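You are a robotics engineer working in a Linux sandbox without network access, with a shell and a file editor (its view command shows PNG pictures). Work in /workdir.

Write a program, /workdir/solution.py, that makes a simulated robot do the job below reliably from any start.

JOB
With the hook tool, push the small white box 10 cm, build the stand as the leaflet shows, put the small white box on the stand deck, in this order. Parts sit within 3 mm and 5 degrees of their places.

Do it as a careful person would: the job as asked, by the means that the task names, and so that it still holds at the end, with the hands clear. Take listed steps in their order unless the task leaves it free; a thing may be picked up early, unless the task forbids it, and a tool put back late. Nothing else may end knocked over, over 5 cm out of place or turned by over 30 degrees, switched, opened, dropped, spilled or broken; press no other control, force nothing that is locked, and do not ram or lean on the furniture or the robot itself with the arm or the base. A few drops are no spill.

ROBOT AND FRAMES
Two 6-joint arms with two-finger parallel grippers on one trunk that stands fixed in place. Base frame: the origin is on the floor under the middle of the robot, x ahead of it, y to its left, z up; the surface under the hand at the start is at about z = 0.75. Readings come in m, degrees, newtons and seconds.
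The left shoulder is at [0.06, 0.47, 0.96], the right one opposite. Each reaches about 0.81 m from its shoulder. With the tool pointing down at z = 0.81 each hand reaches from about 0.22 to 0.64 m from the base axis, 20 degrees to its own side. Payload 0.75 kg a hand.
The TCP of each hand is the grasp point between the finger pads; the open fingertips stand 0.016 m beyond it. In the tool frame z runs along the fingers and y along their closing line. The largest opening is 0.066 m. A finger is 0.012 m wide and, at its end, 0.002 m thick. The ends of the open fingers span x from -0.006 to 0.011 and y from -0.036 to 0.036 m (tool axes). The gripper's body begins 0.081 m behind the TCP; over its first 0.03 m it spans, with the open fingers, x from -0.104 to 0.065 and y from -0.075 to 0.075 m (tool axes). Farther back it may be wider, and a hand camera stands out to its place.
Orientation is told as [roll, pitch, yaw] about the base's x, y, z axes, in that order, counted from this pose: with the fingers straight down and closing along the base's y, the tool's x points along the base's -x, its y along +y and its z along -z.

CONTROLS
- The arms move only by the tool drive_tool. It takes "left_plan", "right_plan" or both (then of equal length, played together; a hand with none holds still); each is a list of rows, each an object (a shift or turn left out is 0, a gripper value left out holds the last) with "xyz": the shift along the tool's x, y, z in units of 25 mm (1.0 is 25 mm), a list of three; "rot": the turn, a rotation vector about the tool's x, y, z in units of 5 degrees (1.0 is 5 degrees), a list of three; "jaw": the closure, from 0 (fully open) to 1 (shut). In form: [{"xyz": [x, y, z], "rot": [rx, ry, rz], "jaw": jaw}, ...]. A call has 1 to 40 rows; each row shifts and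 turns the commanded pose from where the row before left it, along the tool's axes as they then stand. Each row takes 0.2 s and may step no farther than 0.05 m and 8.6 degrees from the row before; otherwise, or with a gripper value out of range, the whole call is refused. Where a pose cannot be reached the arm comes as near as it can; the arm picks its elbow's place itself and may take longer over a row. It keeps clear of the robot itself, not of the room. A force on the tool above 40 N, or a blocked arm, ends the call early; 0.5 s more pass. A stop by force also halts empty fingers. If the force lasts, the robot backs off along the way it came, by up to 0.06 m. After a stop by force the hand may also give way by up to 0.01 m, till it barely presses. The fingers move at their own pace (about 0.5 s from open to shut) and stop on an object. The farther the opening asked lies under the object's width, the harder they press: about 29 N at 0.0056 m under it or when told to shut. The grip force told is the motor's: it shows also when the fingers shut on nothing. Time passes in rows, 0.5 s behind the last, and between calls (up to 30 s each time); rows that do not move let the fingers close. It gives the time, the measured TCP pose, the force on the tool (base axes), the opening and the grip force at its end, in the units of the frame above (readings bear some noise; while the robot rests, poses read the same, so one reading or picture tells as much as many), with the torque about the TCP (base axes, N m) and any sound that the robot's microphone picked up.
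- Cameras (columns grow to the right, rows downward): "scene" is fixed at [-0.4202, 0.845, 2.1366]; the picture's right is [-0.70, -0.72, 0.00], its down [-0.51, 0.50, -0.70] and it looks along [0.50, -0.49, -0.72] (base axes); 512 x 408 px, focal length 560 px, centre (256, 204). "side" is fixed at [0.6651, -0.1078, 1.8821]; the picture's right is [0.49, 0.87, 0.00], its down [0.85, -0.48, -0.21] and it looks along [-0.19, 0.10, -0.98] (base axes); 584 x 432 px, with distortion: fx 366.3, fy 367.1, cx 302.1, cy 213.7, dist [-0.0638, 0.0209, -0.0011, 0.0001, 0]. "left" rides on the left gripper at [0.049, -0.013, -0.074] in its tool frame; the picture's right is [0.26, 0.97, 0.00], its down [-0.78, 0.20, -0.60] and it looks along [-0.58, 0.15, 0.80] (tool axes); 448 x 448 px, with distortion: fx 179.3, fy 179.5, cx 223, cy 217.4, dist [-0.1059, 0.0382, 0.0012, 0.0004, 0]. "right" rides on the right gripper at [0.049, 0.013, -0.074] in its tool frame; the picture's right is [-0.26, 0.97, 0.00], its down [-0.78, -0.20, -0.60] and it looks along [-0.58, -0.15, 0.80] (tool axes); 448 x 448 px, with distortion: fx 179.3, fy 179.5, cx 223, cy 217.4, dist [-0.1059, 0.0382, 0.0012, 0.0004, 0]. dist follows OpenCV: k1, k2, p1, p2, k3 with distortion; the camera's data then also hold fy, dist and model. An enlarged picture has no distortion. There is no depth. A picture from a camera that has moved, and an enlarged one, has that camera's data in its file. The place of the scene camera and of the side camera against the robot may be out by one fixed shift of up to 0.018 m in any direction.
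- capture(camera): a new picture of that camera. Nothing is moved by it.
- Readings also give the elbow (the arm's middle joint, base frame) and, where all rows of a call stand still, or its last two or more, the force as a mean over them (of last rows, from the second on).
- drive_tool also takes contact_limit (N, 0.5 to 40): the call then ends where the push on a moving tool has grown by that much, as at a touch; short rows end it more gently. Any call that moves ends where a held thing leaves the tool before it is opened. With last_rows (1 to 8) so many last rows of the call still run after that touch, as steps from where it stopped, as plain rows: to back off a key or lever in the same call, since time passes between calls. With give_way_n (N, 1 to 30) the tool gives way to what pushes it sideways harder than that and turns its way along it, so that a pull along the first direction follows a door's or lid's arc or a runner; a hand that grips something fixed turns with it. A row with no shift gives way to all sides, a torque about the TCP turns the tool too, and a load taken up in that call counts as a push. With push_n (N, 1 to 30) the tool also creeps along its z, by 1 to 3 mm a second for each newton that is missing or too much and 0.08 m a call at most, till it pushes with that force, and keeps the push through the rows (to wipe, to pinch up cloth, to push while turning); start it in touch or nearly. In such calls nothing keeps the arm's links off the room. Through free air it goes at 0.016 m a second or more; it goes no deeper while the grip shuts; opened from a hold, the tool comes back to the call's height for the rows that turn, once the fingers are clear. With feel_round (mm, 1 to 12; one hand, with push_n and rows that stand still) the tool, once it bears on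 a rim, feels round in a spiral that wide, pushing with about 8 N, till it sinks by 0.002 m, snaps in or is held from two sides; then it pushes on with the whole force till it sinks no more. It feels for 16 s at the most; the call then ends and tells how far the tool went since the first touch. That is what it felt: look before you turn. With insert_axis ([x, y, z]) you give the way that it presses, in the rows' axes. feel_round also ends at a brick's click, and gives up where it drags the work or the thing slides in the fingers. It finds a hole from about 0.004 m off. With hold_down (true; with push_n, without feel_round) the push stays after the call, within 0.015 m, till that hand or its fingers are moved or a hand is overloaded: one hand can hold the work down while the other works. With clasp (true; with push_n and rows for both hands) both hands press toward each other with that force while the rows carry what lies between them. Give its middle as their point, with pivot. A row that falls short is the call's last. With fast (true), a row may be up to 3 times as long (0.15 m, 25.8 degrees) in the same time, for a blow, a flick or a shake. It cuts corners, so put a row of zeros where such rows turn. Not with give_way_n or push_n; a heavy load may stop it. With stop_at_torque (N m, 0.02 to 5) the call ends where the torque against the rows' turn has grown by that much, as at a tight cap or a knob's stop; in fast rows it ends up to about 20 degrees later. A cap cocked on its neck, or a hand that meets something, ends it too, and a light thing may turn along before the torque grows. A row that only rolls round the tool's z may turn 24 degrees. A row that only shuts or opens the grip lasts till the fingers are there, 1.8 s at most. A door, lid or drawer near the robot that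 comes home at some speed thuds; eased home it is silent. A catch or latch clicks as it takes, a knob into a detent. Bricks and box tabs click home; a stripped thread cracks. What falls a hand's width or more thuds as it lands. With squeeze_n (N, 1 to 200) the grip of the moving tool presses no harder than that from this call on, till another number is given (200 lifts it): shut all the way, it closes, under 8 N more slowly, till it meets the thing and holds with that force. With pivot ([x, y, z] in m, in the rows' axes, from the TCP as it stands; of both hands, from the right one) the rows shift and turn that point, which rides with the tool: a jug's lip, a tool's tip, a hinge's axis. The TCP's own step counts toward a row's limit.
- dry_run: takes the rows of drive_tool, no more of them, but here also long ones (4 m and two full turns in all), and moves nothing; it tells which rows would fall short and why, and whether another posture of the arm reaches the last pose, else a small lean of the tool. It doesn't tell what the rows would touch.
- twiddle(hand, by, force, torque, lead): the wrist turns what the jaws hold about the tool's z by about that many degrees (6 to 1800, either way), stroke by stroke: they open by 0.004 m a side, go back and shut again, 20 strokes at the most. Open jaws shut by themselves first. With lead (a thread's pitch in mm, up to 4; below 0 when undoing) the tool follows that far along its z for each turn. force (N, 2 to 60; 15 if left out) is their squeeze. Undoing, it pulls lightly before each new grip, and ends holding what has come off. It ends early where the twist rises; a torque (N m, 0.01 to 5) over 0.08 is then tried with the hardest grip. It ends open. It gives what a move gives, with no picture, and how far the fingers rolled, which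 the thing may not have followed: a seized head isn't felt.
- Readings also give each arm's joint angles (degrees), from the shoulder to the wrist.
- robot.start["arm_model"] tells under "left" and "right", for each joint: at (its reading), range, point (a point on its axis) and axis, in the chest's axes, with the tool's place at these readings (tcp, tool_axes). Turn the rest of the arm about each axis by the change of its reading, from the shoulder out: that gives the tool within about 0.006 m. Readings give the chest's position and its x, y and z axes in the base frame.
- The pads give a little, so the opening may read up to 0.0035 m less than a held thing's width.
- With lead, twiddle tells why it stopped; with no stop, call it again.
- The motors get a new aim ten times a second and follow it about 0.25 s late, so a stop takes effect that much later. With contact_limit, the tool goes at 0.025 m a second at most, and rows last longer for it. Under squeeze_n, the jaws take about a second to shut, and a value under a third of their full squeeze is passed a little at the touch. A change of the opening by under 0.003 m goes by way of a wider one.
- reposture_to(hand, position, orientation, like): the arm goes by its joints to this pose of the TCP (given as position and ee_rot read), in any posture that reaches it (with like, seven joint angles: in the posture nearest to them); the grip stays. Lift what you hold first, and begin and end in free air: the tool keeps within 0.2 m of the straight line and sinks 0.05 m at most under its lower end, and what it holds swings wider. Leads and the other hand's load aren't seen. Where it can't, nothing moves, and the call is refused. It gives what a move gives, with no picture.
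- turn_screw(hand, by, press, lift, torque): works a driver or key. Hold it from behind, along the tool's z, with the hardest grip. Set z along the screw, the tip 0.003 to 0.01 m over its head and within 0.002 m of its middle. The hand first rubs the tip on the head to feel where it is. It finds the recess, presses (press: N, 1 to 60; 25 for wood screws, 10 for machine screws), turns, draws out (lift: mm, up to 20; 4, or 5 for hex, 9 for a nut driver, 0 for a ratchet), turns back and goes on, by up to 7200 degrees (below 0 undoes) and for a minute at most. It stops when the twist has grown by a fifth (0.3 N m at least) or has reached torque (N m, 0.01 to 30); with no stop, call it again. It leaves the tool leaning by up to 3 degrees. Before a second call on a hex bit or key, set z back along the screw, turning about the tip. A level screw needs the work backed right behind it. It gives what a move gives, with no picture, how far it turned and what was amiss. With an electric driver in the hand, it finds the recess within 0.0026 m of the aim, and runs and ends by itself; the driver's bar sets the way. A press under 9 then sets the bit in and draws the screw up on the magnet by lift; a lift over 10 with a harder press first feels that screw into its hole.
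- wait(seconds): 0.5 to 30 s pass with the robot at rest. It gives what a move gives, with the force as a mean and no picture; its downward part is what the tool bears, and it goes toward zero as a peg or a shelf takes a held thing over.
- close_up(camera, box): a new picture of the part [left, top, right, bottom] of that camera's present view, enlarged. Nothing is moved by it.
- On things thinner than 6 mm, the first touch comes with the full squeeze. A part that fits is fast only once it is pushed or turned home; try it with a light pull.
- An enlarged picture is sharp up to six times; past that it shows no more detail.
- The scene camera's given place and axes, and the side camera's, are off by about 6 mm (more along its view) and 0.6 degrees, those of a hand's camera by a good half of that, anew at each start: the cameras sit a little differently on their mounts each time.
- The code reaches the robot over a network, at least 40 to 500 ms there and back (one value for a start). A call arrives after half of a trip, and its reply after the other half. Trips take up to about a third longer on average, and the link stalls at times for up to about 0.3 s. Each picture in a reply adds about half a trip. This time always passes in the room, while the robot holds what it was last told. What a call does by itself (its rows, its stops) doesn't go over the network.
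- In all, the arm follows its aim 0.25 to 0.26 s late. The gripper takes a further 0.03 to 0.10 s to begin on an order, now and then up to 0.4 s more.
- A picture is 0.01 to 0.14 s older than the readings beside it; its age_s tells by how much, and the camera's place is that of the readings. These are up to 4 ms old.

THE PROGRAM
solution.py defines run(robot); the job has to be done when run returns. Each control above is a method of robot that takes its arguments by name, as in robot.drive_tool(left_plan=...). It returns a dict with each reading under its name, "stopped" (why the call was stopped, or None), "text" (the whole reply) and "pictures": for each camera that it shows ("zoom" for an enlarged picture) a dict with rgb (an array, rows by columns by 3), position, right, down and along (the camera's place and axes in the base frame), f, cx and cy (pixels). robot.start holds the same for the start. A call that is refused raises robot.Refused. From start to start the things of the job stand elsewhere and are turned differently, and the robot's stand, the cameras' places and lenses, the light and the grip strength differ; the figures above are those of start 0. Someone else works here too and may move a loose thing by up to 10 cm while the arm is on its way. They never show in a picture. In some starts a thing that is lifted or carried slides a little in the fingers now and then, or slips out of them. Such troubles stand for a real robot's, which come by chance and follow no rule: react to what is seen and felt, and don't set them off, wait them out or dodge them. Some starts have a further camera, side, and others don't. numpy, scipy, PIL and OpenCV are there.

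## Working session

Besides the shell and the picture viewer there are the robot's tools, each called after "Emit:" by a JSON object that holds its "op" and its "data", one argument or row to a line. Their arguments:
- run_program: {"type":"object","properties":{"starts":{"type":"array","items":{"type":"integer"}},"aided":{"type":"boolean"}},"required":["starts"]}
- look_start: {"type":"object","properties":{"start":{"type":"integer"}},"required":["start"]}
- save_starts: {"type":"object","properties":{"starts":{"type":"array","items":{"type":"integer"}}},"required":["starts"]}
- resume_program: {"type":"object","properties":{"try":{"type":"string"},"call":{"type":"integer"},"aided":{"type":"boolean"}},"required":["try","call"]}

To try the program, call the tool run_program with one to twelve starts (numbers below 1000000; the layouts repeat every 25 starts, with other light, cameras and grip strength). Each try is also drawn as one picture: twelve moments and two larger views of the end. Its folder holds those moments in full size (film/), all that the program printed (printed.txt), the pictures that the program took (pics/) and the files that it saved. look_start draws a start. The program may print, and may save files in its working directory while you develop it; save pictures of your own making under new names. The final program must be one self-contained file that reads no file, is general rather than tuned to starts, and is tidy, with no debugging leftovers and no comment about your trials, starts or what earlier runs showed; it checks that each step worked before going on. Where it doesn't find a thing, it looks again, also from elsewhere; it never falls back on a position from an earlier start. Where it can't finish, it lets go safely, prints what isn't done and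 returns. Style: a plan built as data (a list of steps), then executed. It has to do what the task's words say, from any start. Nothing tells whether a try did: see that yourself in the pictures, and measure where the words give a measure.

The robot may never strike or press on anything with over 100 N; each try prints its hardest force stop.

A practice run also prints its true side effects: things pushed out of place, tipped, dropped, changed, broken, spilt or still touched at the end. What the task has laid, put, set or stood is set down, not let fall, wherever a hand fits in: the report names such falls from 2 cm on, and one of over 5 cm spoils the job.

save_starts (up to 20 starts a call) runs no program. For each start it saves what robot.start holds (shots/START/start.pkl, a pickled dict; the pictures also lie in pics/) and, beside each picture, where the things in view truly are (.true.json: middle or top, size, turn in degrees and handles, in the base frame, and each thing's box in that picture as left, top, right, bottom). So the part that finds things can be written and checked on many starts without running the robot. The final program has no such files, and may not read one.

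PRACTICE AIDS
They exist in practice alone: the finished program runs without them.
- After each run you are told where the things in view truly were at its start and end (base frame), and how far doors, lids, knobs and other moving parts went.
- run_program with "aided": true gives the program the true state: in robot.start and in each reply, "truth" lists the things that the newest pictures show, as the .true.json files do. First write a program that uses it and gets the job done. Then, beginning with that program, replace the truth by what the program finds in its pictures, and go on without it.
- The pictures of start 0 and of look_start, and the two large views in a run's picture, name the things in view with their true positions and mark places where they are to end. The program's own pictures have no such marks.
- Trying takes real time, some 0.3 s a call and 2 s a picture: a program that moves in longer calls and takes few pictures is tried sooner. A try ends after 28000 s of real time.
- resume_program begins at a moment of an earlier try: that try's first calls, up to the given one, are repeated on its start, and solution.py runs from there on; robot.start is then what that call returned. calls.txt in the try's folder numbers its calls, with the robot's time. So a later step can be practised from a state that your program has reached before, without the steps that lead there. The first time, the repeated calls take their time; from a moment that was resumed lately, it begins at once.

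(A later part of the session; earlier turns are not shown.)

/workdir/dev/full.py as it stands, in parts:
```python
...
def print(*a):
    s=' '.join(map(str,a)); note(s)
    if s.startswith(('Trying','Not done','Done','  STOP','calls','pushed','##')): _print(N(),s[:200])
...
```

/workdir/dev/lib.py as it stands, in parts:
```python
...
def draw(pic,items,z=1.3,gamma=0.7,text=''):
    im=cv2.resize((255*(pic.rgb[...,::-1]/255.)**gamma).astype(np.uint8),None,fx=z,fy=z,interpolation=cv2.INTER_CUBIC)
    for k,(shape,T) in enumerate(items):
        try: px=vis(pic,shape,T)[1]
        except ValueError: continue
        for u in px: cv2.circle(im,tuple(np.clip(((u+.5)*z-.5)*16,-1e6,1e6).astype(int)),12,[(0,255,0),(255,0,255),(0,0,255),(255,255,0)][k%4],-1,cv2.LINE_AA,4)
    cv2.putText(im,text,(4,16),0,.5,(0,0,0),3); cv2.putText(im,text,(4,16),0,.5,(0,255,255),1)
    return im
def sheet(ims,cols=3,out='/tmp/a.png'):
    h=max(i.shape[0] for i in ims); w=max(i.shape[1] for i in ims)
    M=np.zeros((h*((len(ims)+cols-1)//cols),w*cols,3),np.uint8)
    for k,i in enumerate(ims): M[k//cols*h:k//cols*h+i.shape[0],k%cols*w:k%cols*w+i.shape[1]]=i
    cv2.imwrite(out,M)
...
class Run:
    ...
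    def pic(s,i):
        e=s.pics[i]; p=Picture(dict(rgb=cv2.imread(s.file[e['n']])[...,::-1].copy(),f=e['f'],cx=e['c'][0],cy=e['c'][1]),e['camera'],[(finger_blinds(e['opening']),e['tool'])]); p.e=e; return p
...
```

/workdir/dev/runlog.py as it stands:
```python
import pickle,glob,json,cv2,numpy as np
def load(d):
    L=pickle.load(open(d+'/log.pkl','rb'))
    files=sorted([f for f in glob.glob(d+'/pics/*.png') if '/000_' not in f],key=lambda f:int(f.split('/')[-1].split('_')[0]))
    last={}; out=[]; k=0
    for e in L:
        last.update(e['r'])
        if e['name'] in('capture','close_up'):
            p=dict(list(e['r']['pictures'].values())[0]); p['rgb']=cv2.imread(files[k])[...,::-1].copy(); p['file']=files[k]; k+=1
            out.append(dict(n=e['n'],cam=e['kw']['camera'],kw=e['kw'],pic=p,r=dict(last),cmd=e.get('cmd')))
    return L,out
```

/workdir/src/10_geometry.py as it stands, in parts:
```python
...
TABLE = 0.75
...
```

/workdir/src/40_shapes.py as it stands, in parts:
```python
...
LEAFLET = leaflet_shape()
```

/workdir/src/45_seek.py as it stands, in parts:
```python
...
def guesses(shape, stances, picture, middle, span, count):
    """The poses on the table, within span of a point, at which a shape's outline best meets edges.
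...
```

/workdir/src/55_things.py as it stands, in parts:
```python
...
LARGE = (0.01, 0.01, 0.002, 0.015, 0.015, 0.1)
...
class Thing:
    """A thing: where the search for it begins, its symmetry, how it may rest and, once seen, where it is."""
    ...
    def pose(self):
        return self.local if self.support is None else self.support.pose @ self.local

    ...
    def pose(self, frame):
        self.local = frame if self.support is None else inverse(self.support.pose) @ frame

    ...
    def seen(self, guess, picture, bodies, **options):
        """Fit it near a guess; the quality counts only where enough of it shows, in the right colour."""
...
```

```bash
cd /workdir && cat dev/lib.py dev/v.py dev/n.sh; grep -h "leaflet" runs/017_*/notes.txt | head -40; ls runs/017_start27 | head -20
```

```text
import sys,glob,pickle,time; sys.path.insert(0,'/workdir/dev')
for _f in sorted(glob.glob('/workdir/src/*.py')): exec(compile(open(_f).read(),_f,'exec'))
import runlog, explib
np.set_printoptions(linewidth=220,suppress=True,formatter={'float':lambda v:'%.2f'%v})
def stated(d): return pose(d['position'],Rotation.from_matrix(np.array([d['right'],d['down'],d['along']]).T).as_matrix())
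def draw(pic,items,z=1.3,gamma=0.7,text=''):
    im=cv2.resize((255*(pic.rgb[...,::-1]/255.)**gamma).astype(np.uint8),None,fx=z,fy=z,interpolation=cv2.INTER_CUBIC)
    for k,(shape,T) in enumerate(items):
        try: px=vis(pic,shape,T)[1]
        except ValueError: continue
        for u in px: cv2.circle(im,tuple(np.clip(((u+.5)*z-.5)*16,-1e6,1e6).astype(int)),12,[(0,255,0),(255,0,255),(0,0,255),(255,255,0)][k%4],-1,cv2.LINE_AA,4)
    cv2.putText(im,text,(4,16),0,.5,(0,0,0),3); cv2.putText(im,text,(4,16),0,.5,(0,255,255),1)
    return im
def sheet(ims,cols=3,out='/tmp/a.png'):
    h=max(i.shape[0] for i in ims); w=max(i.shape[1] for i in ims)
    M=np.zeros((h*((len(ims)+cols-1)//cols),w*cols,3),np.uint8)
    for k,i in enumerate(ims): M[k//cols*h:k//cols*h+i.shape[0],k%cols*w:k%cols*w+i.shape[1]]=i
    cv2.imwrite(out,M)
def dims(make,p0,items,doubt,rounds=(8,6,4,3,2.5,2.5),ps=0.004):
    """items: [pictures,pose,(extra arg)]"""
    from scipy.spatial import cKDTree
    p=np.array(p0,float); doubt=np.array(doubt,float)
    for width in rounds:
        A=np.eye(len(p))/ps**2; b=np.zeros(len(p)); qs=[]
        Hs=[]
        for it in items:
            Jp,Jx,R,W=[],[],[],[]
            for pic in it[0]:
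                mk=lambda p:make(*p,*getattr(pic,'extra',()))
                T=it[1]; P,px,n,c=vis(pic,mk(p),T)
                if len(P)<10: continue
                q,w=pic.edges(px,n,c,width); eye=place(inverse(T),pic.eye)
                res=lambda P,T:((pic.pixels(place(T,P))-q)*n).sum(1)
                r=res(P,T); J=[]
                for k in range(len(p)):
                    d=p.copy(); d[k]+=1e-7; F=np.vstack([e for s in mk(d) for e in s.outline(eye)])[:,:3]; dd,idx=cKDTree(F).query(P)
                    J.append((res(F[idx],T)-r)/1e-7*(dd<1e-6))
                Jp.append(np.array(J).T); Jx.append(np.array([(res(P,T@twist(d*1e-6))-r)/1e-6 for d in np.eye(6)]).T); R.append(r); W.append(w/(1+(r/(width/2.5))**2)**2)
            if not R: continue
            Jp,Jx,r,w=np.vstack(Jp),np.vstack(Jx),np.concatenate(R),np.concatenate(W); qs.append(np.mean((abs(r)<1.2)&(w>.1)))
            Hx=np.linalg.inv(Jx.T@(Jx*w[:,None])+np.diag(1/doubt**2)); C=Jp.T@(Jx*w[:,None]); g=Jx.T@(w*r)
            if len(it)>2: g=g+untwist(inverse(it[2])@it[1])/doubt**2
            A+=Jp.T@(Jp*w[:,None])-C@Hx@C.T; b+=Jp.T@(w*r)-C@Hx@g; Hs.append((it,Hx,C,g))
        dp=-np.linalg.solve(A,b); p=p+dp
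        for it,Hx,C,g in Hs: it[1]=it[1]@twist(-Hx@(g+C.T@dp))
    print(p*1e3,'q',np.array(qs))
    return p
class Run:
    def __init__(s,d):
        s.d=d=glob.glob(f'/workdir/runs/{d}')[0] if not d.startswith('/') else d; s.name=d.split('/')[-1]; s.start=int(d.split('start')[-1])
        s.L=pickle.load(open(d+'/log.pkl','rb')); s.calls,s.pics,s.fits=s.L['calls'],s.L['pics'],s.L['fits']
        s.files=sorted([f for f in glob.glob(d+'/pics/*_zoom.png')],key=lambda f:int(f.split('/')[-1].split('_')[0]))
        zs=[k+1 for k,c in enumerate(s.calls) if c['name']=='close_up']; s.files=s.files[len(s.files)-len(zs):] if len(s.files)>len(zs) else s.files
        s.file=dict(zip(zs,s.files))
    def pic(s,i):
        e=s.pics[i]; p=Picture(dict(rgb=cv2.imread(s.file[e['n']])[...,::-1].copy(),f=e['f'],cx=e['c'][0],cy=e['c'][1]),e['camera'],[(finger_blinds(e['opening']),e['tool'])]); p.e=e; return p
    def view(s,i,z=.8,gamma=.7):
        p=s.pic(i); last={}; i%=len(s.pics)
        for f in s.fits:
            if i in f['pics'] and f['name']!='?' and f['quality']>=last.get(f['name'],f)['quality']-.03: last[f['name']]=f
        return draw(p,[(shape_of(n),f['pose']) for n,f in last.items()],z,gamma,'%d c%d %s '%(i,p.e['n'],p.e['side'][0])+' '.join('%s %.2f'%(n[:5],f['quality']) for n,f in last.items()))
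    def truth(s,name): return [t for t in s.L['start']['truth'] if t['name']==name and 'centre' in t]
def shape_of(n):
    n=n.split()[0]
    return post_shape(n) if n in PINS else globals().get(n.upper(),LEG)
def fake_arm(side):
    a=Arm.__new__(Arm); a.side=side; a.sign=1 if side=='left' else -1; a.shoulder=np.array([.06,.47*a.sign,.96]); a.offsets=np.zeros(6); return a
def reading(r,h): return pose(r[h+'_position'],explib.rpy(r[h+'_ee_rot']))
def jlog(r,h,lo,hi):
    a=fake_arm(h); prev=None; F=lambda v:' '.join('%5.2f'%x for x in v)
    for k,c in enumerate(r.calls):
        if h+'_position' not in c['r']: continue
        q=a.backward(reading(c['r'],h))/DEG; m=a.backward(c['arms'][h]['aim'])/DEG
        if lo<=k+1<=hi: print(k+1,'%2d'%len(c['kw'].get(h+'_plan',[])),'dq',F(np.clip(q-prev,-9,9)),'| lag',F(m-q),'| q',np.round(q).astype(int) if k+1==lo else '',c['r'][h+'_ft_force'])
        prev=q
def plot(rows,out='/tmp/a.png',W=1500,H=150,xs=None):
    im=np.full((H*len(rows),W,3),255,np.uint8)
    for k,(name,series,lo,hi) in enumerate(rows):
        n=len(series[0]); fy=lambda v:(k*H+(hi-np.clip(v,lo,hi))/(hi-lo)*(H-1)); fx=lambda i:i*(W-1)/max(n-1,1)
        for i in range(0,n,10): cv2.line(im,(int(fx(i)),k*H),(int(fx(i)),k*H+H),(230,230,230)); k==0 and cv2.putText(im,str(i),(int(fx(i)),H-4),0,.35,(0,0,0))
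        cv2.line(im,(0,int(fy(0))),(W,int(fy(0))),(200,200,200)); cv2.line(im,(0,k*H),(W,k*H),(0,0,0))
        for s,c in zip(series,[(200,0,0),(0,0,220),(0,150,0),(0,0,0)]):
            P=np.c_[fx(np.arange(n)),fy(np.array(s))].astype(np.int32); cv2.polylines(im,[P],False,c,1,cv2.LINE_AA); [cv2.circle(im,tuple(map(int,p)),2,c,-1) for p in P]
        cv2.putText(im,'%s [%g,%g]'%(name,lo,hi),(4,k*H+14),0,.45,(0,0,0))
    cv2.imwrite(out,im)

def vis(pic,shape,T):
    o=pic.outline(shape,T); m=pic.shows(place(T,o[0])); return [c[m] for c in o]
def tp(t,dz=None): return flat(*t['centre'][:2],t['yaw']*DEG,t['foot_top_z'][0] if dz is None else t['centre'][2]+dz)
import sys; sys.path.insert(0,'/workdir/dev')
from lib import *
r=Run(sys.argv[1]); I=[int(a) for a in sys.argv[2:]]
sheet([r.view(i,.8) for i in I],4 if len(I)>6 or len(I)==4 else 3)
# n.sh run from to
awk -v a=$2 -v b=$3 '$1>=a && $1<=b' /workdir/runs/$1/notes.txt | grep -v "took\|q0.00 s0.00" | cut -c1-${4:-140}
102 p30 seek leaflet at [720.0 -240.0]: 1
105 p31 sight r leaflet q0.82 s0.95 ok at [635.8 -245.8 753.3] [-0.2 -0.3 -96.5] d[-1.1 -1.0 1.1] err[2.8 5.0 -0.5] y-98 t0
96 p28 seek leaflet at [720.0 -240.0]: 1
99 p29 sight r leaflet q0.81 s0.85 ok at [752.6 -283.0 753.3] [0.1 -0.1 -93.4] d[-2.8 3.5 2.4] err[-4.8 -12.5 0.0] y-93 t0
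95 p28 seek leaflet at [720.0 -240.0]: 1
98 p29 sight r leaflet q0.82 s0.94 ok at [608.2 -256.9 753.2] [-0.2 -0.3 -85.9] d[0.8 -0.1 0.8] err[-1.7 -3.4 -0.5] y-86 t0
101 p30 seek leaflet at [720.0 -240.0]: 0
104 p31 seek leaflet at [730.0 -250.0]: 1
107 p32 sight r leaflet q0.29 s1.00 NO at [983.7 -329.2 750.2] [0.1 0.0 87.0] d[-6.7 4.1 -0.0] 
110 p33 seek leaflet at [500.0 -250.0]: 0
113 p34 seek leaflet at [730.0 0.0]: 0
116 p35 seek leaflet at [730.0 -500.0]: 0
121 p36 seek leaflet at [500.0 0.0]: 0
126 p37 seek leaflet at [500.0 -500.0]: 0
129 p38 seek leaflet at [270.0 -250.0]: 0
134 p39 seek leaflet at [730.0 250.0]: 1
137 p40 sight l leaflet q0.13 s0.72 NO at [769.1 256.7 750.1] [-0.0 -0.1 104.0] d[1.6 -9.5 0.0] 
140 p41 seek leaflet at [270.0 0.0]: 0
145 p42 seek leaflet at [720.0 -240.0]: 0
148 p43 seek leaflet at [730.0 -250.0]: 0
151 p44 seek leaflet at [500.0 -250.0]: 0
155 p45 seek leaflet at [730.0 0.0]: 0
158 p46 seek leaflet at [730.0 -500.0]: 0
163 p47 seek leaflet at [500.0 0.0]: 0
168 p48 seek leaflet at [500.0 -500.0]: 0
171 p49 seek leaflet at [270.0 -250.0]: 0
176 p50 seek leaflet at [730.0 250.0]: 0
181 p51 seek leaflet at [270.0 0.0]: 0
181 Trying to find the things: the leaflet is nowhere to be seen.
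184 p52 seek leaflet at [720.0 -240.0]: 0
187 p53 seek leaflet at [730.0 -250.0]: 0
190 p54 seek leaflet at [500.0 -250.0]: 0
193 p55 seek leaflet at [730.0 0.0]: 0
196 p56 seek leaflet at [730.0 -500.0]: 0
201 p57 seek leaflet at [500.0 0.0]: 0
206 p58 seek leaflet at [500.0 -500.0]: 0
209 p59 seek leaflet at [270.0 -250.0]: 1
212 p60 sight r leaflet q0.04 s0.93 NO at [266.1 -93.2 749.9] [0.1 0.0 128.7] d[7.8 0.7 -0.0] 
217 p61 seek leaflet at [730.0 250.0]: 1
220 p62 sight l leaflet q0.09 s0.71 NO at [768.7 265.8 750.0] [-0.0 -0.1 104.8] d[0.8 -0.0 -0.0] 
calls.txt
film
film.png
log.pkl
notes.txt
pics
printed.txt
solution.py
```

```bash
cd /workdir && cat > /tmp/lf.py <<'E'
import sys; sys.path.insert(0,'/workdir/dev')
from lib import *
import re
ims=[]
for d in sorted(glob.glob('/workdir/runs/017_*')):
    r=Run(d); L=[l for l in open(d+'/notes.txt') if 'leaflet' in l and (' seek ' in l or ' sight ' in l)]
    t=Thing("leaflet", LEAFLET, (0.72, -0.24), 1, LARGE)
    for l in L[:1]+(L[1:10] if len(L)>4 else []):
        if ' seek ' not in l: continue
        i=int(re.search(r' p(\d+)',l)[1]); spot=np.r_[[float(v)/1e3 for v in re.search(r'\[(.*?)\]',l)[1].split()],TABLE]
        p=r.pic(i); t0=time.time()
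        fits=[t.seen(g,p,[],tries=1) for g in guesses(LEAFLET,t.stances,p,spot,.15,8)]
        fits.sort(key=lambda f:-f.quality)
        print(r.name,i,spot[:2],[(round(f.quality,2),round(f.shown,2)) for f in fits[:4]],fits[0].pose[:3,3],'%.1fs'%(time.time()-t0))
        if l is L[0] or fits[0].quality>.5: ims.append(draw(p,[(LEAFLET,fits[0].pose)],.8,text='%s %d %.2f'%(r.name,i,fits[0].quality)))
sheet(ims,4)
E
python /tmp/lf.py
```

```text
017_start27 30 [0.72 -0.24] [(np.float64(0.97), np.float64(1.0)), (np.float64(0.49), np.float64(1.0)), (np.float64(0.28), np.float64(1.0)), (np.float64(0.26), np.float64(1.0))] [0.64 -0.24 0.75] 1.0s
017_start28 28 [0.72 -0.24] [(np.float64(0.96), np.float64(0.66)), (np.float64(0.96), np.float64(0.66)), (np.float64(0.37), np.float64(0.62)), (np.float64(0.35), np.float64(0.75))] [0.75 -0.29 0.76] 1.1s
017_start32 28 [0.72 -0.24] [(np.float64(0.96), np.float64(1.0)), (np.float64(0.49), np.float64(1.0)), (np.float64(0.27), np.float64(1.0)), (np.float64(0.26), np.float64(0.51))] [0.61 -0.26 0.75] 0.8s
017_start36 30 [0.72 -0.24] [(np.float64(0.97), np.float64(1.0)), (np.float64(0.38), np.float64(0.99)), (np.float64(0.34), np.float64(0.68)), (np.float64(0.31), np.float64(1.0))] [0.64 -0.25 0.76] 0.8s
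017_start36 31 [0.73 -0.25] [(np.float64(0.97), np.float64(0.8)), (np.float64(0.97), np.float64(0.8)), (np.float64(0.62), np.float64(0.85)), (np.float64(0.47), np.float64(1.0))] [0.64 -0.25 0.76] 0.9s
017_start36 33 [0.50 -0.25] [(np.float64(0.46), np.float64(0.79)), (np.float64(0.44), np.float64(0.61)), (np.float64(0.4), np.float64(0.69)), (np.float64(0.34), np.float64(0.95))] [0.55 -0.22 0.75] 1.1s
017_start36 34 [0.73 0.00] [(np.float64(0.36), np.float64(0.68)), (np.float64(0.34), np.float64(0.72)), (np.float64(0.33), np.float64(1.0)), (np.float64(0.32), np.float64(0.78))] [0.72 -0.11 0.75] 0.9s
017_start36 35 [0.73 -0.50] [(np.float64(0.31), np.float64(0.59)), (np.float64(0.25), np.float64(0.68)), (np.float64(0.21), np.float64(0.86)), (np.float64(0.15), np.float64(1.0))] [0.79 -0.46 0.75] 1.0s
017_start36 36 [0.50 0.00] [(np.float64(0.42), np.float64(0.73)), (np.float64(0.37), np.float64(0.71)), (np.float64(0.34), np.float64(0.67)), (np.float64(0.33), np.float64(1.0))] [0.49 -0.11 0.75] 1.1s
017_start36 37 [0.50 -0.50] [(np.float64(0.4), np.float64(1.0)), (np.float64(0.29), np.float64(0.79)), (np.float64(0.28), np.float64(0.83)), (np.float64(0.26), np.float64(0.68))] [0.59 -0.27 0.75] 1.0s
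017_start36 38 [0.27 -0.25] [(np.float64(0.43), np.float64(0.57)), (np.float64(0.38), np.float64(0.66)), (np.float64(0.33), np.float64(0.66)), (np.float64(0.32), np.float64(0.33))] [0.35 -0.37 0.75] 1.1s
017_start36 39 [0.73 0.25] [(np.float64(0.31), np.float64(1.0)), (np.float64(0.27), np.float64(0.68)), (np.float64(0.21), np.float64(1.0)), (np.float64(0.16), np.float64(0.55))] [0.78 0.26 0.75] 0.6s
017_start37 28 [0.72 -0.24] [(np.float64(0.96), np.float64(1.0)), (np.float64(0.47), np.float64(1.0)), (np.float64(0.34), np.float64(1.0)), (np.float64(0.27), np.float64(0.68))] [0.61 -0.24 0.75] 0.9s
017_start40 33 [0.72 -0.24] [(np.float64(0.95), np.float64(0.93)), (np.float64(0.34), np.float64(0.96)), (np.float64(0.3), np.float64(0.68)), (np.float64(0.29), np.float64(0.8))] [0.63 -0.22 0.76] 0.9s
017_start40 34 [0.73 -0.25] [(np.float64(0.97), np.float64(1.0)), (np.float64(0.81), np.float64(1.0)), (np.float64(0.43), np.float64(1.0)), (np.float64(0.38), np.float64(1.0))] [0.63 -0.22 0.76] 0.9s
017_start40 36 [0.50 -0.25] [(np.float64(0.37), np.float64(1.0)), (np.float64(0.34), np.float64(1.0)), (np.float64(0.33), np.float64(0.91)), (np.float64(0.3), np.float64(1.0))] [0.58 -0.08 0.75] 0.9s
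017_start40 37 [0.73 0.00] [(np.float64(0.39), np.float64(0.52)), (np.float64(0.31), np.float64(0.68)), (np.float64(0.28), np.float64(0.74)), (np.float64(0.26), np.float64(0.7))] [0.53 0.20 0.75] 0.8s
017_start40 38 [0.73 -0.50] [(np.float64(0.55), np.float64(0.33)), (np.float64(0.44), np.float64(0.45)), (np.float64(0.27), np.float64(0.72)), (np.float64(0.25), np.float64(0.51))] [0.80 -0.75 0.75] 1.2s
017_start40 39 [0.50 0.00] [(np.float64(0.35), np.float64(1.0)), (np.float64(0.34), np.float64(0.92)), (np.float64(0.33), np.float64(1.0)), (np.float64(0.31), np.float64(0.93))] [0.69 -0.06 0.75] 1.0s
017_start40 40 [0.50 -0.50] [(np.float64(0.28), np.float64(0.98)), (np.float64(0.28), np.float64(0.52)), (np.float64(0.27), np.float64(1.0)), (np.float64(0.26), np.float64(0.89))] [0.47 -0.50 0.75] 1.0s
017_start40 41 [0.27 -0.25] [(np.float64(0.42), np.float64(0.66)), (np.float64(0.39), np.float64(0.35)), (np.float64(0.32), np.float64(0.4)), (np.float64(0.3), np.float64(0.78))] [0.38 -0.46 0.75] 1.0s
017_start40 42 [0.73 0.25] [(np.float64(0.37), np.float64(0.65)), (np.float64(0.3), np.float64(0.81)), (np.float64(0.26), np.float64(1.0)), (0.0, 0.0)] [0.86 0.48 0.75] 0.8s
017_start42 31 [0.72 -0.24] [(np.float64(0.97), np.float64(0.9)), (np.float64(0.44), np.float64(0.93)), (np.float64(0.42), np.float64(0.93)), (np.float64(0.37), np.float64(0.35))] [0.65 -0.20 0.75] 1.1s
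017_start46 28 [0.72 -0.24] [(np.float64(0.97), np.float64(1.0)), (np.float64(0.49), np.float64(1.0)), (np.float64(0.48), np.float64(0.6)), (np.float64(0.31), np.float64(0.92))] [0.65 -0.24 0.76] 1.2s
```

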